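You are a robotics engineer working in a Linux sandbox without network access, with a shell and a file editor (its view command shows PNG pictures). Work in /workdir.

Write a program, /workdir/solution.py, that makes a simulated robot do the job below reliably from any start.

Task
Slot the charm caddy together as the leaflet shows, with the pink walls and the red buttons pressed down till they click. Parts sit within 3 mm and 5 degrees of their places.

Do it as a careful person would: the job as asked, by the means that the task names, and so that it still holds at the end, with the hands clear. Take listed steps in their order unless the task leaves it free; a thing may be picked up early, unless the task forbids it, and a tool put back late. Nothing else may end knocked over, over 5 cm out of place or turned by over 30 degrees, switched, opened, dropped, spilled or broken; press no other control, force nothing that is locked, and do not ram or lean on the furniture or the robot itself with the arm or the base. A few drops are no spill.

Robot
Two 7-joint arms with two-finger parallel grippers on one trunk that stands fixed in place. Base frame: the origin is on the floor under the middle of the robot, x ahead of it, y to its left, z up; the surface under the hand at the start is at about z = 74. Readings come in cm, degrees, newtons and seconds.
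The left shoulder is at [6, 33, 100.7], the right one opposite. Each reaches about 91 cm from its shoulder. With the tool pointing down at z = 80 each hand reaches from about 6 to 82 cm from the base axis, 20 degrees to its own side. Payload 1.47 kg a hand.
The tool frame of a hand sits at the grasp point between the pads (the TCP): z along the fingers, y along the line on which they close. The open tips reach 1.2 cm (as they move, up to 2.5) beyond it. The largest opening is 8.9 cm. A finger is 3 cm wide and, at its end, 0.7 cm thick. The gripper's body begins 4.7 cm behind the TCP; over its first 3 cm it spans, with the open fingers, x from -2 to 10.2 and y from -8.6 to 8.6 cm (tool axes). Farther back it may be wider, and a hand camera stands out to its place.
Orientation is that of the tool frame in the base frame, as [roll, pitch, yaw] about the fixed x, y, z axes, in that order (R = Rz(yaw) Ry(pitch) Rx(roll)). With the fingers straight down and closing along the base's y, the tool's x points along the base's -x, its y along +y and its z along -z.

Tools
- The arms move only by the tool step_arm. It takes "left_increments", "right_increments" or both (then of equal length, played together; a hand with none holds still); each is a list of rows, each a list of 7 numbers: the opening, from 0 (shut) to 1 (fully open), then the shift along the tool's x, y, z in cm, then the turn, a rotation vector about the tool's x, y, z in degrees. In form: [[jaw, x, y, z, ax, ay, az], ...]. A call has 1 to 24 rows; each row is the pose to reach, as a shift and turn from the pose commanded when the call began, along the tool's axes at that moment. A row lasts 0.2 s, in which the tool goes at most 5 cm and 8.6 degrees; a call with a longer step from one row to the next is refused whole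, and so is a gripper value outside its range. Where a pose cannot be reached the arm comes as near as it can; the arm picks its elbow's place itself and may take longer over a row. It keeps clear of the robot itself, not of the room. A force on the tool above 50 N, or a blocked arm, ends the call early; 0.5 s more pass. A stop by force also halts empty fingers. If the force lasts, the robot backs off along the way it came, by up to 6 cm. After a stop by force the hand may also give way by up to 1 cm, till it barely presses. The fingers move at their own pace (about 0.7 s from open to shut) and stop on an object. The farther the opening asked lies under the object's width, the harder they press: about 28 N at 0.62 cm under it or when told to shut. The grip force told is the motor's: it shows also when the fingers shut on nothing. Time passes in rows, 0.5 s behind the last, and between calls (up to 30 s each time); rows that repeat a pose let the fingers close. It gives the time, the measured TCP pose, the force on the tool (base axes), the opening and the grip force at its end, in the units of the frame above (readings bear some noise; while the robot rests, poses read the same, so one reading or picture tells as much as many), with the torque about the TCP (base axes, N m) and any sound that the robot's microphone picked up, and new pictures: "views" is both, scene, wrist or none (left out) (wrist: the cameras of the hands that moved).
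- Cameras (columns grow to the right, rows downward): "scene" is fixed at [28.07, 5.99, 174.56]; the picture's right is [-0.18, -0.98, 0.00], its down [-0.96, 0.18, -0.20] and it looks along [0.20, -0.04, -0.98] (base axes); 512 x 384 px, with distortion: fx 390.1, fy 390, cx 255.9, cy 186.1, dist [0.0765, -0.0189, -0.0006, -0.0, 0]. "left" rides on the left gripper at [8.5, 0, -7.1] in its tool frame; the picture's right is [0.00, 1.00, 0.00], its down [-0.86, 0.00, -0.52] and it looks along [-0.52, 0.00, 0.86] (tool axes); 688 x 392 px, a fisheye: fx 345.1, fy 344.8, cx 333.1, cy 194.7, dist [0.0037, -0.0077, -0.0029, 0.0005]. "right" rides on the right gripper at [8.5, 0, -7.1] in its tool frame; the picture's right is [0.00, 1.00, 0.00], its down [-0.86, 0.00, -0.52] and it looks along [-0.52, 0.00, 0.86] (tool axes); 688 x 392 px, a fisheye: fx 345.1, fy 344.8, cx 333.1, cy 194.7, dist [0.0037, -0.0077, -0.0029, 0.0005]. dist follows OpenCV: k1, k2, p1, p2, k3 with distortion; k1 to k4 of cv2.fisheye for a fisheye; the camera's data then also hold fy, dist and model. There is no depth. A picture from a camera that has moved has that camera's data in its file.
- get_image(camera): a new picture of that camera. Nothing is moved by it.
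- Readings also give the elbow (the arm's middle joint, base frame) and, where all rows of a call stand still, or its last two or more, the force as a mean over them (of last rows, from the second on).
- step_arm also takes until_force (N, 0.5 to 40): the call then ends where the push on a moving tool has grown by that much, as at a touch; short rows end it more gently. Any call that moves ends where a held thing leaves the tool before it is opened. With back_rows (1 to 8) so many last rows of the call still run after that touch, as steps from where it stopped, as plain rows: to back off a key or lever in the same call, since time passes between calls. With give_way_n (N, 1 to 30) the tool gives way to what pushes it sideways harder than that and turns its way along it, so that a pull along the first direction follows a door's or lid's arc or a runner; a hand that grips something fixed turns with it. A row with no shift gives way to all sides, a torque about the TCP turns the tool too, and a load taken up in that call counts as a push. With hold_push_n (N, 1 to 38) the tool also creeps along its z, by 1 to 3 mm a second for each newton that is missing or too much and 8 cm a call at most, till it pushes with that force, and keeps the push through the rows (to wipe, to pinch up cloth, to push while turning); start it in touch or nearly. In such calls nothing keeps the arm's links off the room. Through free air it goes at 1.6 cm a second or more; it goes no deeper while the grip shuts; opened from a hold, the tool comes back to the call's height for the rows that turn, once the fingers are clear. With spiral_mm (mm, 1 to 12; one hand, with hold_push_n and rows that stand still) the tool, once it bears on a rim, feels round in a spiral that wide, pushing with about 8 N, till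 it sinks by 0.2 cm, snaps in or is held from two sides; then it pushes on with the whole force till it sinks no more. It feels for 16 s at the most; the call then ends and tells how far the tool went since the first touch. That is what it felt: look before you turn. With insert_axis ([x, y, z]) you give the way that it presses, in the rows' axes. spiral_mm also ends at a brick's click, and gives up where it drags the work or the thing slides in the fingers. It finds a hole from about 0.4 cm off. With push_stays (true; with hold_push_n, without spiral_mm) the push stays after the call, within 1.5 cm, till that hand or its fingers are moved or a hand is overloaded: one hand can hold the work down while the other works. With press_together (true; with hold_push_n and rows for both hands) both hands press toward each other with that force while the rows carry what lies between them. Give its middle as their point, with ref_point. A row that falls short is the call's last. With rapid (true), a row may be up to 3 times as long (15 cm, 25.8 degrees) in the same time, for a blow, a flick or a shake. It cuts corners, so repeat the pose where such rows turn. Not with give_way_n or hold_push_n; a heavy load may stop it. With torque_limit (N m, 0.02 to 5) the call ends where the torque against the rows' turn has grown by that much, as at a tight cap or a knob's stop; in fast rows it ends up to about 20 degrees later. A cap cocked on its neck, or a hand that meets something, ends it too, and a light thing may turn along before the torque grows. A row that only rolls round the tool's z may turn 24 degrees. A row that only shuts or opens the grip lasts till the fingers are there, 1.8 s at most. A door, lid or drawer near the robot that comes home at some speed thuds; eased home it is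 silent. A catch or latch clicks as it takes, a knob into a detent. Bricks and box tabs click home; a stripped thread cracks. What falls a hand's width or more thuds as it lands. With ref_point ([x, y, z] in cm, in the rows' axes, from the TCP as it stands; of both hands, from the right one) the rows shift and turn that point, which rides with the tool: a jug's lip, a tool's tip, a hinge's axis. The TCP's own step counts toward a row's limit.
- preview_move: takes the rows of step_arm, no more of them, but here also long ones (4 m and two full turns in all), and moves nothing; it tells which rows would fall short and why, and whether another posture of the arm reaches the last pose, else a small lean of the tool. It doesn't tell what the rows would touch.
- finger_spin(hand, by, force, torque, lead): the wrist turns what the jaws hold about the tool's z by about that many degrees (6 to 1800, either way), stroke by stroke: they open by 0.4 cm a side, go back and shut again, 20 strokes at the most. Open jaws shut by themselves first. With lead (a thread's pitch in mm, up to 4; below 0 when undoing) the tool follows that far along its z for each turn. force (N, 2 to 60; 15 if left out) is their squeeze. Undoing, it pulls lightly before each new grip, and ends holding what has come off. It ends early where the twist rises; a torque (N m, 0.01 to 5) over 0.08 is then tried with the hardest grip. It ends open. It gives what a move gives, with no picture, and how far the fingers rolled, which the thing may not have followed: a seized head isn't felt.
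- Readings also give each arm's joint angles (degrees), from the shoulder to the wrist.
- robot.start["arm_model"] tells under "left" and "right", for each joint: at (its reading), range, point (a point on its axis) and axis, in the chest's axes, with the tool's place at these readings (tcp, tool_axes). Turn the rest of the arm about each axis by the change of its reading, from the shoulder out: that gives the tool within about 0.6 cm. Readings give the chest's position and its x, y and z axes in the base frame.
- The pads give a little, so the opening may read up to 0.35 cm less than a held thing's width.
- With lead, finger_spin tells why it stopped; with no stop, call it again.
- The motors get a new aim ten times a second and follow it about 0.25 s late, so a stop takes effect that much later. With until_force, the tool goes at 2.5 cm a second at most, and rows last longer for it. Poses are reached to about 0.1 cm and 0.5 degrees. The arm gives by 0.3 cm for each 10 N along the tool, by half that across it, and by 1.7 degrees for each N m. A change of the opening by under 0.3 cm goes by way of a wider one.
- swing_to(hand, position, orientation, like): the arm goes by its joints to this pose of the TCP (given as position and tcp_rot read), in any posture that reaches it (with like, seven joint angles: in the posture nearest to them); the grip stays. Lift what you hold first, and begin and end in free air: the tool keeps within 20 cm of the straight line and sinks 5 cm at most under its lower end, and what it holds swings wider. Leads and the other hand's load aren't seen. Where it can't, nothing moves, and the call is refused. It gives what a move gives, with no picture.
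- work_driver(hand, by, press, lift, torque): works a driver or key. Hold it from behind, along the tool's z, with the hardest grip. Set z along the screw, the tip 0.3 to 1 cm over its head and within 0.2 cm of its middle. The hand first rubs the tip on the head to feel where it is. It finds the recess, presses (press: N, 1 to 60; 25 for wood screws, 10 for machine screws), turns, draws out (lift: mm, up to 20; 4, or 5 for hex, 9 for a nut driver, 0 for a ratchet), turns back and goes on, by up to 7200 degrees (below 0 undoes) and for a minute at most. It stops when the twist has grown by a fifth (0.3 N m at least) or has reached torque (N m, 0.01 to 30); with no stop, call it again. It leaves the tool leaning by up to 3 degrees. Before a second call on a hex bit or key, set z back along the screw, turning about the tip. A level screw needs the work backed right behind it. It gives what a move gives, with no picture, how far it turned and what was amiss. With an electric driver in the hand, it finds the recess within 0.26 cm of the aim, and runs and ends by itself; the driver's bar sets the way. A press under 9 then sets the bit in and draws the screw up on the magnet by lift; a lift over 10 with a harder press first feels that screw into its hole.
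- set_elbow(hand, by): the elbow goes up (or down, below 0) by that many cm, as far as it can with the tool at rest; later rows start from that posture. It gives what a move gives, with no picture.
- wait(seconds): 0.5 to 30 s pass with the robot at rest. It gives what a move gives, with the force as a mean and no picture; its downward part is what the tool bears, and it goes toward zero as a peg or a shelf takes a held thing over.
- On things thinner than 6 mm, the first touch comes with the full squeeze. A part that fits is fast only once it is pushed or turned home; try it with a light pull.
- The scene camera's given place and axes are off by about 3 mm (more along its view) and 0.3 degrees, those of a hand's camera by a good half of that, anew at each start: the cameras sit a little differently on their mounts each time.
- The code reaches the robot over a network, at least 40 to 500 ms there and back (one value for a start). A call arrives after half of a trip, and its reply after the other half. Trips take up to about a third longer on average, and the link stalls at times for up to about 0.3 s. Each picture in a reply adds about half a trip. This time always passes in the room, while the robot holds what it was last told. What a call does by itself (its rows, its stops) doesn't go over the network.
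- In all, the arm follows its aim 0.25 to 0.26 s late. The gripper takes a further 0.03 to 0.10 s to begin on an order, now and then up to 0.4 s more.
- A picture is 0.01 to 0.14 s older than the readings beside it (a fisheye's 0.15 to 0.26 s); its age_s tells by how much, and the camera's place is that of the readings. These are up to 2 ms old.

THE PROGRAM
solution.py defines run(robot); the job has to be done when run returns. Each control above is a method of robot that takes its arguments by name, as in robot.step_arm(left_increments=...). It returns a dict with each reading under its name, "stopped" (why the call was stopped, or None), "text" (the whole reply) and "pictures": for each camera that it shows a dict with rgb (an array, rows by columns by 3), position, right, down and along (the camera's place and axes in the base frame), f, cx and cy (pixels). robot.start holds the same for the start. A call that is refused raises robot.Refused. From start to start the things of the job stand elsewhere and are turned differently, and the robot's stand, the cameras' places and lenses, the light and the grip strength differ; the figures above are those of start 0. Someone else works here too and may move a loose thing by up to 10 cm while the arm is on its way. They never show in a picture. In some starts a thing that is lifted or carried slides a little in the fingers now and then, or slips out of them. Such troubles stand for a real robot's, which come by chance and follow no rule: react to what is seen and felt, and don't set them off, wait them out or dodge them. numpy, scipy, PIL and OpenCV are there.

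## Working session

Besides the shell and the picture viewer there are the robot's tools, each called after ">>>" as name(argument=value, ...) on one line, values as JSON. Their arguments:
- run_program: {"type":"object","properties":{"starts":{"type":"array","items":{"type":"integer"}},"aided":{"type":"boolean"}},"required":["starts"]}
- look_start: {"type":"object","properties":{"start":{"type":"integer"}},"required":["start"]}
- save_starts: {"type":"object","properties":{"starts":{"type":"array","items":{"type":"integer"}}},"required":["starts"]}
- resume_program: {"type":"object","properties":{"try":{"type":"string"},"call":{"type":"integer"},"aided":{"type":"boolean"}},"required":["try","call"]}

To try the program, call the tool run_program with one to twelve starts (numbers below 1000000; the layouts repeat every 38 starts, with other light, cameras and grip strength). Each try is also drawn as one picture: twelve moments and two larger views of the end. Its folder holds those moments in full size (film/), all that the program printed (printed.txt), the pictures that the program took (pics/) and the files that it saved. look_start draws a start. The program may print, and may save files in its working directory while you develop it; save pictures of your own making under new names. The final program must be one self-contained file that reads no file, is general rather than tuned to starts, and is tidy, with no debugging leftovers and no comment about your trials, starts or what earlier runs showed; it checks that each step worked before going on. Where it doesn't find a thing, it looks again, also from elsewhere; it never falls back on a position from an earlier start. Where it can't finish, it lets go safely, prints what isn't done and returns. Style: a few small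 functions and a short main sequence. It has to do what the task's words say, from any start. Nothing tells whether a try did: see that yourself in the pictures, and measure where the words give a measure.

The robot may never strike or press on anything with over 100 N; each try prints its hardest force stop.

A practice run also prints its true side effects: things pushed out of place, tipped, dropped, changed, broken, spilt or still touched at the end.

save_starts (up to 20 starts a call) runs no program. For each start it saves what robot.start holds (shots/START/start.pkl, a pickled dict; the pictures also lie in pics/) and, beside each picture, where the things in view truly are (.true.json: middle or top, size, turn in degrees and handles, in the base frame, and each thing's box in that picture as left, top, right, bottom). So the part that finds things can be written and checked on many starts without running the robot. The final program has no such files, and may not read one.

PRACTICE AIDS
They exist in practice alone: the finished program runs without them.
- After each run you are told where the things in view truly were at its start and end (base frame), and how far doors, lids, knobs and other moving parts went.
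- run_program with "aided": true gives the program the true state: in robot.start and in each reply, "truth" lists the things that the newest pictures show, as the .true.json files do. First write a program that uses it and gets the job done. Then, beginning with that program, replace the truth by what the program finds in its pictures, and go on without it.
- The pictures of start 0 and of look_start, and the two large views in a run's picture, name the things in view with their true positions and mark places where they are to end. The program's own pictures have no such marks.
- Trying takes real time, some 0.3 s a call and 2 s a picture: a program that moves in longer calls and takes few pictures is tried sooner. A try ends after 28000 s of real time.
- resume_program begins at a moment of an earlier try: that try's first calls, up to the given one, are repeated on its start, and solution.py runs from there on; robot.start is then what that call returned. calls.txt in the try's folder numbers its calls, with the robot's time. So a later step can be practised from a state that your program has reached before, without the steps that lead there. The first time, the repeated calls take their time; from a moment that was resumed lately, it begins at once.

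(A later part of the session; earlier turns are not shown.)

```bash
cd /workdir && ls && wc -l src/*.py dev/debug.py && cat build.sh && cat src/a_geom.py src/c_arm.py
```

```text
__pycache__
build.sh
dev
mont.py
pics
runs
shots
solution.py
src
start0
v
  172 src/a_geom.py
  254 src/b_vision.py
  136 src/c_arm.py
  157 src/d_plan.py
  419 src/e_steps.py
   93 dev/debug.py
 1231 total
#!/bin/sh
# build.sh [final]  : final = without the development wrappers
cd /workdir; cat src/[a-z]_*.py > solution.py
[ "$1" = final ] || cat > /tmp/tail.py <<X


import io as _io, contextlib as _cl
_run2 = run
def run(robot):
    buf = open('log.txt', 'w')
    try:
        with _cl.redirect_stdout(buf): _run2(robot)
    finally:
        buf.close(); print(''.join(l for l in open('log.txt') if not l[:6].strip().replace('.', '').isdigit())[-300:])
X
[ "$1" = final ] || cat dev/debug.py /tmp/tail.py >> solution.py
python3 -m py_compile solution.py
"""Slot the charm caddy together: long walls, divider, end walls, handle bar, buttons.

Lengths are in cm, angles in degrees, poses are 4 x 4 matrices in the base frame.
A part's frame has its origin at the middle of its foot, x along it and z up.
"""
from functools import lru_cache
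from itertools import product

import cv2
import numpy as np
from scipy import ndimage
from scipy.optimize import least_squares
from scipy.spatial.transform import Rotation

TABLE = 74.0
UP = np.array([0.0, 0.0, 1.0])


class Trouble(Exception):
    """A step did not work out."""


class Dropped(Trouble):
    """The held part has left the fingers."""


# ---------------------------------------------------------------- poses

def pose(place=(0, 0, 0), yaw=0.0, pitch=0.0, roll=0.0):
    T = np.eye(4)
    T[:3, :3] = Rotation.from_euler("xyz", [roll, pitch, yaw], degrees=True).as_matrix()
    T[:3, 3] = place
    return T


def apply(T, points):
    return np.asarray(points, float) @ T[:3, :3].T + T[:3, 3]


def shifted(T, by):
    T = T.copy()
    T[:3, 3] += by
    return T


def inv(T):
    return np.linalg.inv(T)


def yaw_of(T):
    return np.degrees(np.arctan2(-T[0, 1], T[1, 1]))


def turn_of(T):
    return Rotation.from_matrix(T[:3, :3]).as_rotvec(degrees=True)


def twist(values):
    """The pose of a shift and a rotation vector."""
    T = pose(values[:3])
    T[:3, :3] = Rotation.from_rotvec(values[3:6], degrees=True).as_matrix()
    return T


def norm(v, axis=-1):
    return np.linalg.norm(v, axis=axis)


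def unit(v):
    return v / (norm(v)[..., None] + 1e-12)


# ---------------------------------------------------------------- the kit

def mirrored(half):
    return list(half) + [(-u, v) for u, v in half[::-1] if u != 0]


def rounded(half_x, half_y, radius, centre=(0, 0), steps=5):
    ring = []
    for k, (sx, sy) in enumerate([(1, 1), (-1, 1), (-1, -1), (1, -1)]):
        for a in np.radians(90 * k + 90 * (np.arange(steps) + 0.5) / steps):
            ring.append((centre[0] + sx * (half_x - radius) + radius * np.cos(a),
                         centre[1] + sy * (half_y - radius) + radius * np.sin(a)))
    return ring


def subdivided(ring, step):
    ring = np.asarray(ring, float)
    return np.vstack([np.linspace(a, b, int(norm(b - a) / step) + 1, endpoint=False)
                      for a, b in zip(ring, np.roll(ring, -1, 0))])


class Shape:
    """A coloured plate: a counter-clockwise outline with holes, standing or lying."""

    def __init__(self, name, colour, outline, holes, thickness, standing):
        self.name, self.colour, self.thickness, self.standing = name, colour, thickness, standing
        axes = np.array([[1.0, 0, 0], [0, 0, 1], [0, -1, 0]]) if standing else np.eye(3)
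        lift = np.zeros(3) if standing else UP * thickness / 2
        rings = [outline] + [hole[::-1] for hole in holes]
        self.half = axes[2] * thickness / 2
        self.rings = [subdivided(ring, 1.5) @ axes[:2] + lift for ring in rings]
        self.corners = np.vstack([self.rings[0] + self.half, self.rings[0] - self.half])
        self.height = self.corners[:, 2].max()
        self.middle = UP * self.height / 2
        edges = [e for ring in rings for e in self._edges(np.asarray(ring) @ axes[:2] + lift)]
        self.points, self.tangents, self.faces_a, self.faces_b = np.array(edges).transpose(1, 0, 2)

    def _edges(self, ring):
        """Points on the convex edges, each with its direction and its two faces' normals."""
        across = unit(self.half)
        for before, a, b in zip(np.roll(ring, 1, 0), ring, np.roll(ring, -1, 0)):
            side, last = np.cross(unit(b - a), across), np.cross(unit(a - before), across)
            count = max(1, round(norm(b - a) / 0.25))
            for i, sign in product(range(count), (1, -1)):
                yield a + (b - a) * (i + 0.5) / count + sign * self.half, unit(b - a), side, sign * across
            if np.cross(last, side) @ across > 0:
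                for s in np.linspace(-0.6, 0.6, 4):
                    yield a + s * self.half, across, last, side


def notch(x, mouth, end):
    return [(x + 0.36, mouth), (x + 0.36, end), (x - 0.36, end), (x - 0.36, mouth)]


CROSS_FOOT = notch(4.0, 0, 2.5)[::-1] + [(5.6, 0)]
HEART = mirrored([(0, 5.3), (1.05, 6.35), (1.2, 7.1), (0.95, 7.7), (0.5, 7.85), (0, 7.4)])
FLOOR = Shape("floor", "teal", rounded(9.0, 5.8, 0.8),
              [rounded(1.26, 0.36, 0.01, c, 1) for c in product((-3.6, 3.6), (-4.0, 4.0))], 1.0, False)
LONG_WALL = Shape("long wall", "pink", mirrored(
    [(2.4, 0.9), (2.4, 0), (4.8, 0), (4.8, 0.9), (8.8, 0.9), (8.8, 5.9)]
    + notch(7.2, 5.9, 3.4) + notch(0, 5.9, 3.4)[:2]), [], 0.6, True)
DIVIDER = Shape("divider", "yellow", mirrored(CROSS_FOOT + [(5.6, 5.0)]), [], 0.6, True)
END_WALL = Shape("end wall", "blue", mirrored(
    CROSS_FOOT + [(5.6, 5.5), (1.4, 10.4), (0.3, 10.4), (0.3, 11.8), (0.1, 12.1)]), [HEART], 0.6, True)
BAR = Shape("handle bar", "green", rounded(8.8, 1.3, 1.2),
            [rounded(0.37, 0.37, 0.37, (x, 0), 2) for x in (-7.2, 7.2)], 1.0, False)
BUTTON = Shape("button", "red", rounded(1.05, 1.05, 1.05), [], 1.4, False)
LONG_RACK = Shape("rack", None, rounded(7.5, 4.7, 0.01, steps=1), [], 3.0, False)
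END_RACK = Shape("rack", None, rounded(6.0, 7.2, 0.01, steps=1), [], 3.0, False)


class Part:
    """A thing on the table. Its group lists what moves with it; under `above` it is hidden."""

    def __init__(self, shape, T, above=0.0):
        self.shape, self.T, self.above, self.group = shape, T, above, [self]

    @property
    def place(self):
        return self.T[:3, 3]

    def join(self, group):
        self.group.remove(self)
        self.group = group
        group.append(self)


def grouped(*parts):
    for part in parts[1:]:
        part.join(parts[0].group)
    return parts[0].group


def copies(parts, motion=np.eye(4)):
    return [Part(part.shape, motion @ part.T, part.above) for part in parts]


def move_group(group, motion):
    for part in group:
        part.T = motion @ part.T


# ---------------------------------------------------------------- the arms

DOWN = np.diag([-1.0, 1.0, -1.0, 1.0])
FULL_GAP = 8.9
FAR_REACH = 63.6


def tool(place, yaw=0.0, lean=0.0):
    """A tool pose with the fingers down; a negative lean turns them away from the camera's side."""
    return pose(place, yaw, lean) @ DOWN


def lean_of(T):
    return np.degrees(np.arcsin(T[2, 0]))


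def tip_length(gap):
    return 2.5 - 1.3 * (gap / FULL_GAP) ** 3


@lru_cache(None)
def hand_points(gap):
    """Points on the underside of the fingers, the linkage, the body and the camera (tool frame)."""
    wide, tip = 0.37 * (gap - 1.4), tip_length(gap)
    rows = [(1.5, gap / 2 + 0.2, tip), (1.5, gap / 2 + 0.8, tip), (1.5, gap / 2 + 1.3, 1.0), (1.5, gap / 2 + 1.4, -1.2),
            (1.4, 3.3 + wide, -2.8), (0.8, 4.0 + wide, -3.1), (0.8, 4.7 + wide, -3.4), (0.8, 5.3 + wide, -3.7),
            (0.8, 5.8 + wide, -4.0), (2.3, 2.0, -4.4), (2.3, 3.5, -4.4), (2.3, 4.6, -4.7), (3.0, 5.2, -6.0)]
    points = [(x * half, side * y, z) for half, y, z in rows for x in (-1, -0.5, 0, 0.5, 1) for side in (-1, 1)]
    camera = [(x, y, z) for x, z in ((5.0, -9.5), (7.6, -7.2), (9.3, -6.0), (11.2, -8.5)) for y in (-1.8, -0.6, 0.6, 1.8)]
    return np.array(points + camera)


class Arm:
    def __init__(self, cell, name):
        self.cell, self.name = cell, name
        self.side = 1 if name == "left" else -1
        self.shoulder = np.array(cell.reply["chest position"]) + cell.robot.start["arm_model"][name]["point"][0]
        self.opening, self.mount = FULL_GAP, None
        self.held, self.grip = None, None

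    def read(self, what):
        return self.cell.reply[f"{self.name}_{what}"]

    @property
    def T(self):
        roll, pitch, yaw = self.read("tcp_rot")
        return pose(self.read("position"), yaw, pitch, roll)

    def stretch(self, T):
        """The distance from the shoulder to the wrist with the tool at T (or at each of several poses)."""
        axis = T[..., :3, 2]
        back = self.shoulder - T[..., :3, 3] + 24.7 * axis
        along = np.sum(back * axis, -1)
        return np.hypot(along, np.sqrt(np.maximum(0, norm(back) ** 2 - along ** 2)) - 7.6)

    def footprint(self, T):
        """Points along the arm as seen from above, with the tool at T."""
        wrist = T[:2, 3] - 24.7 * T[:2, 2]
        return np.vstack([np.linspace(self.shoulder[:2], wrist, 12), T[:2, 3]])

    def bearing(self, place):
        return np.degrees(np.arctan2(place[1] - self.shoulder[1], place[0] - self.shoulder[0]))

    def wrist_turn(self, T):
        """How far the last joint is wound: its range runs from about 5 to 355."""
        return (self.side * (yaw_of(T) - self.bearing(T[:3, 3] - 24.7 * T[:3, 2]))) % 360

    def within_reach(self, T):
        """T, drawn toward the shoulder if it lies too far out."""
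        for _ in range(6):
            inward = unit((self.shoulder - T[:3, 3] + 24.7 * T[:3, 2]) * [1, 1, 0])
            T = shifted(T, inward * max(0, self.stretch(T) - FAR_REACH))
        return T

    def play(self, poses, **options):
        """One call that takes the tool through the poses; returns why it was stopped, if it was."""
        now = inv(self.T)
        rows = np.array([[self.opening / FULL_GAP, *(now @ T)[:3, 3], *turn_of(now @ T)] for T in poses])
        self.cell.call("step_arm", **{f"{self.name}_increments": rows.tolist()}, views="none", **options)
        if self.held and abs(self.read("finger_gap") - KINDS[self.held.shape].width) > 0.4:
            raise Dropped(f"the {self.held.shape.name} slipped out of the fingers")
        return self.cell.reply["stopped"]

    def line(self, goal, step):
        """Poses from here to goal, turning the way that the last joint allows."""
        start = self.T
        wound = self.wrist_turn(start)
        wound += 360 * round((self.read("joint angles")[6] + 180 - wound) / 360)
        expected = self.side * (self.wrist_turn(goal) - wound)
        turn = yaw_of(goal) - yaw_of(start)
        turn = (turn + 180) % 360 - 180
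        if norm(goal[:3, 3] - start[:3, 3]) > 12 or abs(turn) > 15:
            turn += 360 * round((expected - turn) / 360)
        leans = [turn_of(pose(yaw=-yaw_of(T)) @ T @ DOWN) for T in (start, goal)]
        count = max(norm(goal[:3, 3] - start[:3, 3]) / step, abs(turn) / 7.5) + norm(leans[1] - leans[0]) / 7.5
        poses = []
        for s in np.linspace(0, 1, int(count) + 2)[1:]:
            lean = twist(np.append(np.zeros(3), (1 - s) * leans[0] + s * leans[1]))
            T = pose((1 - s) * start[:3, 3] + s * goal[:3, 3], yaw_of(start) + s * turn) @ lean @ DOWN
            poses.append(self.within_reach(T))
        return poses

    def move(self, goal, step=2.5, **options):
        """Go to goal in a straight line; False if the hand met something."""
        for _ in range(8):
            poses = self.line(goal, step)
            poses += poses[-1:] * 2
            stopped = self.play(poses[:24], **options)
            if stopped and "left the tool" not in stopped:
                return False
            if not stopped and len(poses) <= 24:
                break
        return True

    def raise_elbow(self):
        """Bring the elbow back up if it has wandered to one side."""
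        out = unit((self.T[:3, 3] - 24.7 * self.T[:3, 2] - self.shoulder) * [1, 1, 0])
        if abs(np.cross(out, UP) @ (self.read("elbow") - self.shoulder)) > 13:
            self.cell.call("set_elbow", hand=self.name, by=20)

    def load(self):
        """The weight that the tool bears."""
        self.cell.call("wait", seconds=1.5)
        return -self.read("force")[2]

    def shift(self, by, step=1.5, **options):
        return self.move(shifted(self.T, by), step, **options)

    def set_opening(self, gap):
        self.opening = gap
        self.play([self.T] * 2)

    def look(self):
        return View(self.cell.picture(self.name), self.mount)
```

```bash
cd /workdir && cat src/e_steps.py
```

```text
# ---------------------------------------------------------------- the workplace

class Cell:
    """The robot and what it knows of the kit."""

    def __init__(self, robot):
        self.robot, self.reply, self.sounds = robot, robot.start, ""
        self.arms = [Arm(self, "left"), Arm(self, "right")]
        flat, racked = pose(UP * TABLE), TABLE + 3

        def in_rack(shape, y):
            return Part(shape, pose((0, y, TABLE + 1.2)), racked)

        self.floor, self.long_rack = Part(FLOOR, flat), Part(LONG_RACK, flat)
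        self.groups = [self.floor.group, grouped(in_rack(LONG_WALL, -2.5), in_rack(LONG_WALL, 2.5), self.long_rack),
                       grouped(in_rack(END_WALL, -5), in_rack(END_WALL, 5), in_rack(DIVIDER, 0), Part(END_RACK, flat)),
                       [Part(BAR, flat)], [Part(BUTTON, flat)], [Part(BUTTON, flat)]]
        self.parts = [part for group in self.groups for part in group]
        self.back = None

    def call(self, control, **arguments):
        try:
            reply = getattr(self.robot, control)(**arguments)
        except self.robot.Refused as refusal:
            raise Trouble(f"the robot refused a move ({refusal})")
        self.reply = {**self.reply, **reply}
        self.sounds += reply.get("heard") or ""

    def picture(self, camera):
        self.call("get_image", camera=camera)
        return self.reply["pictures"][camera]

    def other(self, arm):
        return self.arms[arm is self.arms[0]]

    def standing(self, without=()):
        """The things on the table, not those in a hand."""
        return [part for part in self.parts if part not in without and all(arm.held is not part for arm in self.arms)]

    def carried(self):
        return [Part(arm.held.shape, arm.T @ arm.grip) for arm in self.arms if arm.held]

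    def obstacles(self, without=()):
        return np.vstack([apply(part.T, part.shape.points[::3]) for part in self.standing(without)])

    def loose(self, shape):
        return [part for part in self.parts if part.shape is shape and part.group is not self.floor.group]


def travel(cell, arm, goal):
    """Take the hand and what it holds over everything in between, to goal or as far above it as is safe."""
    start = arm.T
    obstacles = cell.obstacles()
    way = np.linspace(start[:2, 3], goal[:2, 3], 30)
    near = norm(obstacles[:, None, :2] - way).min(1) < 12
    top = max(TABLE + 8, obstacles[near, 2].max(initial=0)) + 1.5
    points = hand_points(0.0)
    if arm.held:
        points = np.vstack([points, apply(arm.grip, arm.held.shape.corners)])
    rises = [max(0, top - apply(T, points)[:, 2].min()) for T in (start, goal)]
    if not ((rises[0] < 0.3 or arm.shift(UP * rises[0])) and arm.move(shifted(goal, UP * rises[1]), 3.0)):
        raise Trouble("the hand met something on its way")
    arm.raise_elbow()


def park(cell, arm):
    place = np.array([32, 42 * arm.side, 103])
    if norm(arm.T[:3, 3] - place) > 3:
        travel(cell, arm, tool(place, arm.bearing(place) + arm.side * np.clip(arm.wrist_turn(arm.T), 35, 325)))


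def go_over(cell, arm, goal):
    """Bring a hand over a pose, with the other hand out of the way."""
    park(cell, cell.other(arm))
    travel(cell, arm, goal)


def come_down(cell, arm, goal):
    """Come down on a pose from straight above; False if the hand met something."""
    if norm(arm.T[:2, 3] - goal[:2, 3]) > 1.5 or norm(turn_of(inv(arm.T) @ goal)) > 12:
        go_over(cell, arm, goal)
    return arm.move(goal, until_force=4)


# ---------------------------------------------------------------- looking

def overviews(cell, forward):
    """Pictures of the whole work area from both hands and the scene camera."""
    views = []
    for arm in cell.arms:
        place = np.array([50 + forward, 15 * arm.side + 3, 108])
        arm.opening = arm.opening if arm.held else FULL_GAP
        go_over(cell, arm, tool(place, arm.bearing(place) + 22 * arm.side))
        views.append(arm.look())
    park(cell, arm)
    return views + [View(cell.picture("scene"))]


def find_among(cell, group, views, others):
    return find(group, views, others, [part.place for part in others if part.shape is group[0].shape is BUTTON])


def survey(cell, groups):
    """Find the groups; what is not seen is looked for again from other places."""
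    known = [part for part in cell.standing() if all(part not in group for group in groups)]
    for forward in (0, 12, -10):
        views = overviews(cell, forward)
        for group in list(groups):
            if find_among(cell, group, views, known):
                groups = [other for other in groups if other is not group]
                known += group
        if not groups:
            return
    raise Trouble(f"the {groups[0][0].shape.name} was not found")


def sighting(cell, arm, group, reaches=(14, 7, 3, 2)):
    """Look, and bring a group's pose up to date; returns the view, or None if it doesn't show the group there."""
    view, trial = arm.look(), copies(group)
    if fit(trial, [view], reaches) and (match(trial, view, cell.standing(group) + cell.carried()) or 0) > 0.55:
        move_group(group, trial[0].T @ inv(group[0].T))
        return view
    return None


def refind(cell, arm, group):
    """Find a group that is no longer where it was."""
    if not find_among(cell, group, [arm.look(), View(cell.picture("scene"))], cell.standing(group)):
        survey(cell, [group])


def watch(cell, arm, part, grasp):
    """Measure a part's group from above and beside a tool pose (in the part's frame), so that no plate is edge-on."""
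    for _ in range(4):
        T = part.T @ grasp
        aside = 5 * T[:3, 1] * np.sign(T[:3, 1] @ (arm.shoulder - T[:3, 3]))
        go_over(cell, arm, tool(T[:3, 3] + aside + UP * 9, yaw_of(T), max(0, lean_of(T))))
        view = sighting(cell, arm, part.group)
        if view is None:
            refind(cell, arm, part.group)
        elif norm((part.T @ grasp - T)[:3, 3]) < 2:
            return view
    raise Trouble(f"the {part.shape.name} is not seen clearly")


def watch_floor(cell, arm, seat):
    """Measure the floor and what is on it from the side of a seat, with an arm that holds nothing."""
    arm.opening = FULL_GAP
    for _ in range(4):
        T = lookout(cell, arm, cell.floor.T @ seat)
        if norm(T[:3, 3] - arm.T[:3, 3]) > 6:
            travel(cell, arm, T)
        view = sighting(cell, arm, cell.floor.group)
        if view:
            return view
        refind(cell, arm, cell.floor.group)
    raise Trouble("the floor is not seen clearly")


def measure_grip(cell, arm, side):
    """Correct the held part's pose in the hand if a side view shows that it has slid."""
    seen = copies(cell.floor.group)
    fit(seen, [side], (4, 2))
    expected = seen[0].T @ inv(cell.floor.T) @ arm.T @ arm.grip
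    held = Part(arm.held.shape, expected)
    if held.shape is not BUTTON and fit([held], [side], (14, 7, 3, 2), (0.5, 0, 1, 0, 5, 0)) > 40:
        slid = inv(expected) @ held.T
        if norm(slid[:3, 3]) > 0.25 or norm(turn_of(slid)) > 1:
            arm.grip = arm.grip @ slid


def calibrate(cell, arm):
    """Learn how a hand's camera really sits, from views of the floor with the hand turned different ways."""
    for _ in range(3):
        views, centre = [], cell.floor.place
        stations = [(30, (-8, 0, 24)), (110, (0, -7, 13)), (250, (0, 7, 13))]
        for wound, offset in stations if arm.wrist_turn(arm.T) < 180 else stations[::-1]:
            yaw = arm.bearing(centre) + arm.side * wound
            go_over(cell, arm, tool(apply(pose(centre, yaw), offset), yaw))
            views.append(View(cell.picture(arm.name)))
        mount, agreement = fit_mount(cell.floor.group, views)
        if agreement > 0.6 and all((match(cell.floor.group, view) or 1) > 0.6 for view in views):
            arm.mount = mount
            return
        refind(cell, arm, cell.floor.group)
    raise Trouble("the camera's views of the floor disagree")


# ---------------------------------------------------------------- sliding things closer

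def slide(cell, part, options, goal, press):
    """Slide a thing over the table with the fingertips, pressing on it or hooked behind it."""
    arm, grasp, _ = choose(cell, part, options, [goal], 7.0)
    arm.opening, before = 7.0, part.place
    if coloured(part.group):
        watch(cell, arm, part, grasp)
    if norm(part.place - before) > 2:
        return
    come_down(cell, arm, shifted(part.T @ grasp, UP * 1.0))
    touched = not arm.shift(-UP * (1.8 if press else 1.0), 0.3, until_force=3)
    if press and touched:
        arm.shift(-UP * 0.35)
    if press == touched:
        start = arm.T
        arm.move(shifted(goal @ inv(part.T) @ start, -UP * 0.35 * press), 0.6, until_force=15)
        step = arm.T @ inv(start)
        move_group(part.group, pose(step[:3, 3] * [1, 1, 0], yaw_of(step)))
    arm.shift(UP * 7)
    if coloured(part.group) and not sighting(cell, arm, part.group, (25, 12, 5, 2)):
        refind(cell, arm, part.group)


def fingertip_poses(points, yaws, leans):
    return [(tips_at(np.add(point, UP * 1.3 * abs(np.sin(np.radians(lean)))), yaw, lean, 7.0),
             (lean / 30) ** 2 + 0.1 * norm(point[:2])) for point, yaw, lean in product(points, yaws, leans)]


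def bring_floor(cell):
    """Slide the floor to where both hands can work on it."""
    options = fingertip_poses([(0, 0, 1), (3, 0, 1), (-3, 0, 1)], range(0, 360, 45), LEANS[:7])
    for _ in range(3):
        goal = floor_goal(cell)
        if np.allclose(goal, cell.floor.T):
            return
        slide(cell, cell.floor, options, goal, press=True)


def bring_rack(cell):
    """Draw the long walls' rack closer if a wall is out of reach."""
    rack, arm = cell.long_rack, cell.arms[0]
    for _ in range(3):
        far = np.sign(rack.T[:3, 1] @ (rack.place - arm.shoulder))
        inward = -far * rack.T[:3, 1]
        wall = max(coloured(rack.group), key=lambda part: -inward @ part.place)
        needs = [min(arm.stretch(shifted(wall.T @ grasp, inward * way + UP * 3))
                     for grasp, cost in grasps(LONG_WALL) if cost < 0.5) for way in range(15)]
        if needs[0] < 63.2:
            return
        way = np.argmax(np.array(needs) < 62.2) + 0.5
        behind = apply(inv(rack.T), wall.place)[1] + far * 3.4
        options = fingertip_poses([(0, behind, 4.8)], (90, 270), LEANS)
        slide(cell, rack, options, shifted(rack.T, inward * (way + 1.2)), press=False)


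def return_rack(cell, home):
    rack = cell.long_rack
    if norm(rack.place - home[:3, 3]) > 2.5:
        options = fingertip_poses([(0, -2.5, 3), (0, 2.5, 3)], (90, 270), LEANS)
        slide(cell, rack, options, home, press=True)


# ---------------------------------------------------------------- assembling

def take_aim(cell, arm, part, grasp):
    """Bring the open fingers just over a part and measure it; False if it has been moved meanwhile."""
    planned = part.place
    views = [watch(cell, arm, part, grasp)]
    fit([part], views, (8, 4, 2), (2, 0.3, 0, 0, 0, 2))
    if norm(part.place - planned) > 2 or not come_down(cell, arm, shifted(part.T @ grasp, UP * 4)):
        return False
    if lean_of(grasp) > -12:
        planned = part.place
        views.append(sighting(cell, arm, [part]))
        if views[1] is None or norm(part.place - planned) > 0.7:
            return False
        fit([part], views, (3, 2))
    return arm.move(shifted(part.T @ grasp, UP * 3.5), until_force=4)


def grip(arm, part, grasp):
    """Close the fingers on a part that they are over; False if they meet something or miss it."""
    kind = KINDS[part.shape]
    if arm.move(part.T @ grasp, 0.6, until_force=4):
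        arm.set_opening(0.0)
        if abs(arm.read("finger_gap") - kind.width) < 0.25:
            arm.held, arm.grip = part, inv(grasp)
            arm.grip[[0, 2], 3] = apply(inv(arm.T), part.place)[[0, 2]]
            return True
        arm.set_opening(kind.opening)
    return False


def lower(arm, place, entry):
    """Lower the held part into a place that it enters at some height; returns how high over it it stops."""
    goal = place @ inv(arm.grip)
    arm.move(shifted(goal, UP * (entry + 0.8)), until_force=4)
    arm.move(shifted(goal, -UP * 0.5), 0.3, until_force=6)
    return arm.T[2, 3] - goal[2, 3]


def hover(cell, arm, seat):
    """Hold a part just over its seat, with the floor and the grip measured; False if that failed."""
    floor, other = cell.floor, cell.other(arm)
    for height in (KINDS[arm.held.shape].entry + 5, KINDS[arm.held.shape].entry + 1.4):
        planned = floor.place
        free = come_down(cell, arm, shifted(floor.T @ seat @ inv(arm.grip), UP * height))
        side = watch_floor(cell, other, seat)
        if not free or norm(floor.place - planned) > 1.2:
            return False
        fit(floor.group, [side, arm.look()], (4, 2))
        measure_grip(cell, arm, side)
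    return True


def insert(cell, arm, seat):
    """Put the held part into its seat (in the floor's frame); returns how high it stays, None if it isn't in."""
    kind = KINDS[arm.held.shape]
    for nudge in [(0, 0), (0, 0), (0, 0), (0.25, 0), (-0.25, 0), (0, 0.25), (0, -0.25)]:
        if not hover(cell, arm, seat):
            arm.shift(UP * 4)
            continue
        cell.sounds = ""
        height = lower(arm, cell.floor.T @ seat @ pose((*nudge, 0)), kind.entry)
        if kind.clicks and height < kind.entry - 0.2:
            arm.shift(-UP * 1.5, 0.3, until_force=12)
        if "snap" in cell.sounds or height < min(1.5, kind.entry - 0.3):
            return height
        arm.shift(UP * 1.5, 0.5)
        if arm.load() > 1.7:
            arm.shift(-UP * 1.5, 0.3, until_force=6)
            return height
        arm.shift(UP * (kind.entry + 3 - height), 0.8)
    return None


def release(arm):
    opening, arm.held = KINDS[arm.held.shape].opening, None
    arm.set_opening(opening)
    arm.shift(UP * 6)


def put_back(cell, arm):
    """Set the held part down where it was taken from."""
    come_down(cell, arm, shifted(arm.held.T @ inv(arm.grip), UP * 4))
    lower(arm, arm.held.T, 2.0)
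    release(arm)


def press(cell, part):
    """Press a part home with the shut fingertips; returns how high it then stands over its seat."""
    options = [(tips_at(UP * part.shape.height, yaw, lean, 0.0, -1.2 * np.sign(lean)), (lean / 10) ** 2)
               for yaw, lean in product((0, 180), LEANS[:7])]
    arm, grasp, _ = choose(cell, part, options, [part.T], 0.0)
    arm.opening, T = 0.0, part.T @ grasp
    come_down(cell, arm, shifted(T, UP * (KINDS[part.shape].entry + 1)))
    for force in (4, 20):
        arm.move(shifted(T, -UP * 2), 0.3, until_force=force)
    height = arm.T[2, 3] - T[2, 3]
    arm.shift(UP * 5)
    return height


def confirm(cell, part, height, side_arm):
    """Make sure that a part just let go sits in its seat, pressed home if need be."""
    def clicked():
        return "snap" in cell.sounds or not KINDS[part.shape].clicks

    for _ in range(2):
        if height > 0.25 or not clicked():
            height = press(cell, part)
    if height > 0.35 or not clicked():
        raise Trouble(f"the {part.shape.name} has not gone home")


def install(cell, shape):
    """Fit one part of a kind into a free seat."""
    kind, floor, avoid = KINDS[shape], cell.floor, []
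    for _ in range(10):
        seat = max(open_seats(cell, shape), key=lambda seat: (floor.T @ seat)[0, 3])
        part = min(cell.loose(shape), key=lambda part: norm(part.place - floor.place))
        arm, grasp, goal = choose(cell, part, grasps(shape), [floor.T @ seat @ turn for turn in turns(shape)], kind.opening, avoid)
        seat, arm.opening = inv(floor.T) @ goal, kind.opening
        if not take_aim(cell, arm, part, grasp):
            continue
        if not grip(arm, part, grasp):
            avoid.append((arm, part.T @ grasp))
            continue
        try:
            arm.shift(UP * 3, 0.8)
            height = insert(cell, arm, seat)
            if height is None:
                put_back(cell, arm)
                continue
        except Dropped:
            release(arm)
            continue
        release(arm)
        part.T, part.above = floor.T @ seat, 0.0
        part.join(floor.group)
        return confirm(cell, part, height, cell.other(arm))
    raise Trouble(f"the {shape.name} could not be fitted")


def assemble(cell):
    survey(cell, cell.groups)
    cell.back = cell.obstacles()[:, 0].max() + 3
    rack_home = cell.long_rack.T
    bring_rack(cell)
    drawn = cell.long_rack.T @ inv(rack_home)
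    bring_floor(cell)
    for arm in cell.arms[::-1]:
        calibrate(cell, arm)
    for shape, kind in KINDS.items():
        for _ in kind.seats:
            install(cell, shape)
        if shape is LONG_WALL:
            return_rack(cell, inv(drawn) @ cell.long_rack.T)


def run(robot):
    cell = Cell(robot)
    try:
        assemble(cell)
    except Trouble as trouble:
        print("Not finished:", trouble)
    for arm in cell.arms:
        park(cell, arm)
```

```bash
cd /workdir && cat src/b_vision.py src/d_plan.py
```

```text
# ---------------------------------------------------------------- seeing

HUES = {"red": (0, 10, 0.25), "yellow": (49, 9, 0.42), "green": (125, 28, 0.14),
        "teal": (178, 20, 0.16), "blue": (224, 20, 0.22), "pink": (334, 15, 0.16)}
WORK_AREA = np.array([[26.0, -52.0], [92.0, 56.0]])


class View:
    """A picture with its camera; mount corrects the camera's given pose."""

    def __init__(self, picture, mount=None):
        self.picture = picture
        self.given = pose(picture["position"])
        self.given[:3, :3] = np.transpose([picture[k] for k in ("right", "down", "along")])
        self.camera = self.given if mount is None else self.given @ mount
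        rgb = picture["rgb"].astype(np.float32) / 255
        value = rgb.max(2)
        grey = rgb[(value > 0.25) & (value < 0.96) & (np.ptp(rgb, axis=2) < 0.2 * value)]
        if len(grey) > 500:
            rgb /= np.median(grey / grey.mean(1, keepdims=True), 0)
        self.hue, self.saturation, self.value = cv2.split(cv2.cvtColor(rgb, cv2.COLOR_RGB2HSV))
        self.size = np.array(self.hue.shape[::-1])
        self._chroma = {}

    def project(self, points, camera=None):
        p, k = self.picture, self.picture["dist"]
        local = apply(inv(self.camera if camera is None else camera), points)
        r = norm(local[..., :2]) + 1e-9
        t = np.arctan2(r, local[..., 2])
        if p["model"] == "fisheye":
            t = np.minimum(t, 1.6)
            radius = t * np.polyval([k[3], k[2], k[1], k[0], 1], t * t)
        else:
            t = np.tan(np.minimum(t, 0.95))
            radius = t * np.polyval([k[4], k[1], k[0], 1], t * t)
        return local[..., :2] * (radius / r)[..., None] * [p["f"], p["fy"]] + [p["cx"], p["cy"]]

    def on_plane(self, pixel, z):
        """Where a pixel's ray meets the level z."""
        p = self.picture
        offset = (np.asarray(pixel) - [p["cx"], p["cy"]]) / [p["f"], p["fy"]]
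        t = np.linspace(0, 1.4, 60)
        rays = np.stack([np.sin(t), 0 * t, np.cos(t)], 1)
        t = np.interp(norm(offset), (self.project(rays, np.eye(4))[:, 0] - p["cx"]) / p["f"], t)
        ray = self.camera[:3, :3] @ np.append(unit(offset) * np.sin(t), np.cos(t))
        return self.camera[:3, 3] + ray * (z - self.camera[2, 3]) / min(ray[2], -1e-3)

    def shows(self, pixels, margin=2):
        return np.all((pixels >= margin) & (pixels < self.size - 1 - margin), axis=-1)

    def chroma(self, colour):
        """How strongly each pixel has one of the kit's colours."""
        if colour not in self._chroma:
            hue, width, _ = HUES[colour]
            off = np.abs((self.hue - hue + 180) % 360 - 180)
            self._chroma[colour] = np.clip((width - off) / 5 + 0.5, 0, 1) * self.saturation * self.value
        return self._chroma[colour]

    def mask(self, colour):
        return self.chroma(colour) > np.maximum(0.06, HUES[colour][2] * self.value)

    def outline(self, parts):
        """The pixels that the parts cover."""
        image = np.zeros(self.hue.shape, np.uint8)
        for part in parts:
            faces = []
            for sign in (1, -1):
                rings = [apply(part.T, ring + sign * part.shape.half) for ring in part.shape.rings]
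                rings = [np.maximum(ring, [-np.inf, -np.inf, part.above]) for ring in rings]
                faces.append([np.rint(self.project(ring) * 8).astype(np.int32) for ring in rings])
                cv2.fillPoly(image, faces[-1], 1, shift=3)
            for a, b in zip(*faces):
                for quad in np.stack([a, np.roll(a, 1, 0), np.roll(b, 1, 0), b], 1):
                    cv2.fillConvexPoly(image, quad, 1, shift=3)
        return image

    def edges(self, part, reach):
        """Points of a part's silhouette, the pixels where its colour ends near them, and the normals there."""
        shape, local = part.shape, apply(inv(part.T), self.camera[:3, 3])
        sight = local - shape.points
        rim = np.sum(sight * shape.faces_a, 1) * np.sum(sight * shape.faces_b, 1) < 0
        points = apply(part.T, shape.points)
        pixels = self.project(points)
        rim &= self.shows(pixels, 4) & (points[:, 2] > part.above)
        points, pixels = points[rim], pixels[rim]
        if not len(points):
            return points, pixels, pixels

        def seen(direction):
            return self.project(points + 0.02 * direction[rim] @ part.T[:3, :3].T) - pixels

        normals = unit(seen(shape.tangents))[:, ::-1] * [1, -1]
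        normals *= np.sign(np.sum(normals * seen(shape.faces_a + shape.faces_b), 1))[:, None]
        steps = np.arange(-reach - 2, reach + 2.1, 0.5)
        line = (pixels[:, None] + normals[:, None] * steps[:, None]).astype(np.float32)
        profile = cv2.remap(self.chroma(shape.colour), line, None, cv2.INTER_LINEAR, borderMode=cv2.BORDER_REPLICATE)
        inside, outside = profile[:, :-8], profile[:, 8:]
        fall = profile[:, 3:-5] - profile[:, 5:-3]
        merit = fall / (inside + 0.05) * (inside > 0.07) * (outside < 0.35 * inside)
        merit *= np.exp(-0.5 * (steps[4:-4] / reach) ** 2)
        best, rows = merit.argmax(1), np.arange(len(points))
        window = profile[rows[:, None], best[:, None] + np.arange(9)]
        share = np.clip((window - window[:, -1:]) / (window[:, :1] - window[:, -1:] + 1e-6), 0, 1)
        offset = steps[best] + 0.5 * (share.sum(1) - 0.5)
        good = merit[rows, best] > 0.08
        return points[good], (pixels + normals * offset[:, None])[good], normals[good]


def coloured(parts, colour=None):
    return [part for part in parts if part.shape.colour and colour in (None, part.shape.colour)]


def rim_of(view, parts):
    """The parts' pixels and a thin band around them."""
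    body = view.outline(parts)
    width = int(np.clip(np.sqrt(body.sum()) / 10, 2, 6))
    band = cv2.dilate(body, np.ones((3, 3)), iterations=width + 1) - cv2.dilate(body, np.ones((3, 3)))
    return body > 0, band > 0


def match(parts, view, others=()):
    """Near 1 where the view shows the parts as posed; None if they are hidden."""
    counts = np.zeros(5)
    for colour in {part.shape.colour for part in coloured(parts)}:
        lead, mask = coloured(parts, colour), view.mask(colour)
        body, band = rim_of(view, lead)
        clear = (view.value > 0.16) & (view.outline([p for p in coloured([*parts, *others]) if p not in lead]) == 0)
        clear[body & mask] = True
        counts += [np.sum(area) for area in (body, body & clear, body & mask, band & clear, band & clear & mask)]
    whole, inside, inside_hits, outside, outside_hits = counts
    if inside < max(12, 0.2 * whole) or not outside:
        return None
    return inside_hits / inside - outside_hits / outside


def edge_gaps(found, reach, motion, mount=None):
    """How far, in pixels, the model's edges lie from those found in the pictures; stray ones count for less."""
    gaps = np.concatenate([
        np.sum((view.project(apply(motion, points), None if mount is None else view.given @ mount) - pixels) * normals, 1)
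        for view, points, pixels, normals in found])
    scale = max(0.6, reach / 3)
    return scale * np.sign(gaps) * np.sqrt(np.log1p((gaps / scale) ** 2))


LEVEL = (30, 30, 0, 0, 0, 90)


def fit(parts, views, reaches=(10, 5, 2.5, 2), play=LEVEL):
    """Move the parts as one until their edges lie on the pictures' edges; returns how many do.

    play: how far they may shift along and turn about the first part's axes.
    """
    free = np.flatnonzero(play[:5] if parts[0].shape is BUTTON else play)
    spread, moved, close = np.array(play, float)[free], np.zeros(len(free)), 0
    for reach in reaches:
        frame = parts[0].T
        found = [(view, *view.edges(part, reach)) for view in views for part in coloured(parts)]
        if sum(len(item[1]) for item in found) < 10:
            return 0

        def motion(values):
            return frame @ twist(values @ np.eye(6)[free]) @ inv(frame)

        result = least_squares(lambda x: np.append(edge_gaps(found, reach, motion(x)), (moved + x) / spread),
                               0 * moved, max_nfev=15, ftol=1e-4)
        moved, close = moved + result.x, int(np.sum(np.abs(result.fun[:-len(free)]) < 0.7))
        move_group(parts, motion(result.x))
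    return close


def fit_mount(parts, views):
    """Find how a hand's camera sits from several views of the same parts; also returns the share of edges that agree."""
    mount = np.zeros(6)
    for reach in (12, 6, 3, 2, 2):
        frame = parts[0].T
        found = [(view, *view.edges(part, reach)) for view in views for part in coloured(parts)]

        def motion(x):
            return frame @ pose((x[6], x[7], 0), x[8]) @ inv(frame)

        result = least_squares(lambda x: np.append(edge_gaps(found, reach, motion(x), twist(x)) + x[9], x[:6] / 0.1),
                               np.append(mount, np.zeros(4)), max_nfev=20, ftol=1e-4)
        mount = result.x[:6]
        move_group(parts, motion(result.x))
        for view in views:
            view.camera = view.given @ twist(mount)
    return twist(mount), np.mean(np.abs(result.fun) < 0.7)


def search(group, view):
    """Look for a group all over a view; returns the motions that may take it there."""
    trial = copies(group)
    shape = group[0].shape
    lead = coloured(trial, shape.colour)
    middle = np.mean([part.place for part in lead], 0)
    level = (max(lead[0].above, middle[2]) + middle[2] + shape.height) / 2
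    mask = view.mask(shape.colour)
    _, _, stats, centres = cv2.connectedComponentsWithStats(mask.astype(np.uint8))
    found = []

    def put(place, yaw):
        for part, real in zip(trial, group):
            part.T = pose(place * [1, 1, 0], yaw) @ shifted(real.T, -middle * [1, 1, 0])

    for area, centre in zip(stats[1:, 4], centres[1:]):
        seed = view.on_plane(centre, level)
        if area < 10 or np.any(seed[:2] < WORK_AREA[0]) or np.any(seed[:2] > WORK_AREA[1]):
            continue
        put(seed, 0)
        if not 0.08 < area / (view.outline(lead).sum() + 1) < 8:
            continue
        guesses = []
        for yaw in [0] if shape is BUTTON else range(-84, 90, 12):
            put(seed, yaw)
            body, band = rim_of(view, lead)
            if not body.any() or not band.any():
                continue
            x, y, w, h = cv2.boundingRect((body | band).astype(np.uint8))
            kernel = (body / body.sum() - band / band.sum())[y:y + h, x:x + w].astype(np.float32)
            pad = max(w, h) // 2
            window = np.pad(mask, pad)[y:y + h + 2 * pad, x:x + w + 2 * pad].astype(np.float32)
            _, merit, _, at = cv2.minMaxLoc(cv2.matchTemplate(window, kernel, cv2.TM_CCORR))
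            guesses.append((merit, view.on_plane(centre + at - pad, level), yaw))
        merit, place, yaw = max(guesses, key=lambda guess: guess[0], default=(0, None, 0))
        if merit > 0.25:
            put(place, yaw)
            scale = 25 / max(25, norm(place - view.camera[:3, 3]))
            fit(trial, [view], (2 + round(12 * scale), 2 + round(4 * scale), 2))
            found.append(trial[0].T @ inv(group[0].T))
    return found


def find(group, views, others=(), taken=()):
    """Put a group where the views together show it best, away from taken places; False if they don't show it."""
    best, best_merit = None, 0.45
    for motion in [motion for view in views for motion in search(group, view)]:
        trial = copies(group, motion)
        if any(norm(trial[0].place[:2] - place[:2]) < 1.5 for place in taken):
            continue
        merits = []
        for view in views:
            seen = copies(trial)
            fit(seen, [view], (4, 2), (0.5, 0.5, 0, 0, 0, 2))
            merits.append(match(seen, view, others))
        merits = sorted(merit for merit in merits if merit is not None)[-2:]
        merit = np.sum(merits) / (len(merits) + 0.15) if merits else 0
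        if merit > best_merit:
            best, best_merit = motion, merit
    if best is not None:
        move_group(group, best)
        fit(group, views, (4, 2))
    return best is not None


# ---------------------------------------------------------------- planning

class Kind:
    """How one kind of part is gripped and where it belongs on the floor."""

    def __init__(self, seats, entry, width, opening, grip_height, grip_depth, clicks=False):
        self.seats, self.entry, self.width, self.opening = seats, entry, width, opening
        self.grip_height, self.grip_depth, self.clicks = grip_height, grip_depth, clicks


KINDS = {
    LONG_WALL: Kind([pose((0, y, 0.1)) for y in (-4, 4)], 0.9, 0.6, 2.6, 4.4, 1.5, clicks=True),
    DIVIDER: Kind([pose((0, 0, 1), 90)], 5.0, 0.6, 2.1, 4.15, 0.85),
    END_WALL: Kind([pose((x, 0, 1), 90) for x in (-7.2, 7.2)], 5.0, 0.6, 2.6, 9.0, 1.5),
    BAR: Kind([pose((0, 0, 11.4))], 1.8, 2.6, 4.4, 0.0, 0.0),
    BUTTON: Kind([pose((x, 0, 12.4)) for x in (-7.2, 7.2)], 0.8, 2.1, 4.0, 0.0, 0.0, clicks=True),
}
LEANS = (0, -10, 10, -20, 20, -27, 27, -34, 34, -41, 41)


def tips_at(point, yaw, lean, gap, sideways=0.0):
    """The tool pose whose fingertips' edge passes through a point."""
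    T = tool(point, yaw, lean)
    return shifted(T, -T[:3, :3] @ [sideways, 0, tip_length(gap)])


def grasps(shape):
    """Tool poses in a part's frame that grip it, each with a cost."""
    kind = KINDS[shape]
    for yaw, lean in product(range(0, 360, 20 if shape is BUTTON else 180), LEANS):
        sin, cos = np.sin(np.radians(lean)), np.cos(np.radians(lean))
        cost = (lean / 30) ** 2 + 0.3 * (lean < -10)
        if shape.standing:
            for offset in (0.0, 1.0) if shape is DIVIDER else (0.0,):
                axis = tool((0, 0, 0), yaw, lean)[:3, 2]
                middle = UP * kind.grip_height - offset * np.sign(axis[0] * abs(lean)) * np.array([1, 0, 0])
                yield tips_at(middle + axis * kind.grip_depth / cos, yaw, lean, kind.width), cost + 0.2 * offset
        elif abs(lean) <= 27:
            sideways = -0.6 * np.sign(lean)
            height = 0.15 + (1.3 - abs(sideways)) * abs(sin)
            yield tips_at(UP * height, yaw, lean, kind.width, sideways), 4 * cost + 0.3 * abs(sideways)


def clearance(points, obstacles):
    """The least distance from the points to obstacles that reach down to the table."""
    near = obstacles[norm(obstacles[:, :2] - points[:, :2].mean(0)) < 16]
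    gaps = points[:, None] - near
    gaps[..., 2] = np.maximum(gaps[..., 2], 0)
    return norm(gaps).min(initial=10.0)


def reach_cost(arm, T, lift):
    """0 for a comfortable pose, over 20 for one out of reach."""
    turn = arm.wrist_turn(T)
    return (5 * max(0, arm.stretch(T) - 62) ** 2 + 0.3 * max(0, arm.stretch(shifted(T, UP * lift)) - 63) ** 2
            + (max(0, 25 - min(turn, 360 - turn)) / 5) ** 2)


def pose_cost(cell, arm, T, gap, obstacles, lift=8):
    cost = reach_cost(arm, T, lift)
    if cost < 200:
        points = apply(T, hand_points(gap))
        room = clearance(points, obstacles)
        behind = np.min(cell.back + 0.55 * (points[:, 2] - TABLE) - points[:, 0])
        cost += 40 * max(0, 0.9 - room) ** 2 + 0.3 * max(0, 2.5 - room) + min(6.0, 0.5 * max(0, 1 - behind) ** 2)
        cost += 10 * max(0, TABLE + 1 - points[-16:, 2].min())
    return cost


def choose(cell, part, options, goals, gap, avoid=()):
    """The best (arm, tool pose in the part's frame, goal) for taking a part to one of some goals."""
    here = cell.obstacles([part] if part.shape.colour else part.group)
    best, least = None, np.inf
    for (grasp, cost), arm in product(sorted(options, key=lambda option: option[1]), cell.arms):
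        T = part.T @ grasp
        cost += 0.02 * max(0, 5 - arm.side * T[1, 3])
        cost += sum(15 for other, failed in avoid if other is arm and norm(turn_of(inv(failed) @ T)) < 25)
        if cost + reach_cost(arm, T, 8) < least:
            cost += pose_cost(cell, arm, T, gap, here, 13 if part.shape is DIVIDER else 8)
            for goal in goals:
                total = cost + 0.002 * abs(arm.wrist_turn(goal @ grasp) - arm.wrist_turn(T))
                total += pose_cost(cell, arm, goal @ grasp, gap, here) if total < least else 0
                if total < least:
                    best, least = (arm, grasp, goal), total
    return best


def lookout(cell, arm, place):
    """A pose from which an arm's camera sees the face of a part at place, clear of the other arm."""
    obstacles, busy = cell.obstacles(), cell.other(arm).footprint(cell.other(arm).T)

    def cost(T):
        facing = abs(unit(T[:2, 2]) @ place[:2, 1])
        apart = norm(arm.footprint(T)[:, None] - busy).min()
        return pose_cost(cell, arm, T, FULL_GAP, obstacles, 0) + 12 * (1 - facing) ** 2 + 0.3 * max(0, 23 - apart) ** 2

    return min((tool(apply(pose((*place[:2, 3], 98), yaw), (-25, 0, 0)), yaw, -27) for yaw in range(0, 360, 10)), key=cost)


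def turns(shape):
    """The ways round that a part fits its seat."""
    return [pose(yaw=yaw) for yaw in range(0, 360, 30 if shape is BUTTON else 180)]


def open_seats(cell, shape):
    """The seats (in the floor's frame) that no part fills yet."""
    filled = [part.place for part in cell.floor.group if part.shape is shape]
    return [seat for seat in KINDS[shape].seats
            if all(norm(apply(cell.floor.T, seat[:3, 3]) - place) > 2 for place in filled)]


def floor_cost(cell, floors):
    """For each floor pose, how much leaning and stretching the hands need to fill its seats."""
    left, right = cell.arms
    cost = 0
    for shape, arms in ((LONG_WALL, [left]), (END_WALL, [right]), (BAR, cell.arms)):
        options = [(grasp, price) for grasp, price in grasps(shape) if abs(yaw_of(grasp)) < 90]
        for seat in KINDS[shape].seats:
            cost += np.min([price + np.maximum(0, arm.stretch(floors @ shifted(seat, UP * 6) @ grasp) - 61) ** 2
                            for grasp, price in options for arm in arms], 0)
    return cost


def floor_room(floors, obstacles):
    """For each floor pose, the distance from its rim to the nearest obstacle."""
    points = np.unique(np.round(obstacles[:, :2] * 2) / 2, axis=0)
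    beyond = [np.maximum(np.abs(floors[:, :2, i] @ points.T - np.sum(floors[:, :2, i] * floors[:, :2, 3], 1)[:, None]) - half, 0)
              for i, half in enumerate((9.0, 5.8))]
    return np.hypot(*beyond).min(1)


def floor_goal(cell):
    """The best place that the floor can slide to."""
    floor = cell.floor
    obstacles = cell.obstacles(floor.group)
    steps = np.array([(0, 0, 0)] + [(x - floor.place[0], y - floor.place[1], turn) for x, y, turn in product(
        np.arange(54, 76, 1.5), np.arange(-12, 18, 1.5), range(-75, 76, 15))])

    def slid(steps):
        floors = np.tile(floor.T, (len(steps), 1, 1))
        floors[:, :3, :3] = Rotation.from_euler("z", steps[:, 2:], degrees=True).as_matrix() @ floor.T[:3, :3]
        floors[:, :2, 3] += steps[:, :2]
        return floors

    margin = min(1.2, 0.8 * floor_room(floor.T[None], obstacles)[0])
    for share in np.linspace(1, 0.1, 10):
        steps = steps[floor_room(slid(steps * share), obstacles) >= margin]
    floors = slid(steps)
    tall = obstacles[obstacles[:, 2] > TABLE + 7.5]
    cost = floor_cost(cell, floors) + 1.0 * np.any(steps, 1) + 0.01 * norm(steps[:, :2]) + 0.003 * np.abs(steps[:, 2])
    cost += 0.1 * np.maximum(0, 3 - floor_room(floors, obstacles)) ** 2 + 0.03 * np.maximum(0, 7 - floor_room(floors, tall)) ** 2
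    for shape, needed in ((BAR, 8.0), (BUTTON, 4.0)):
        for part in cell.loose(shape):
            cost += 0.2 * np.maximum(0, needed - floor_room(floors, part.place[None])) ** 2
    return floors[cost.argmin()]
```

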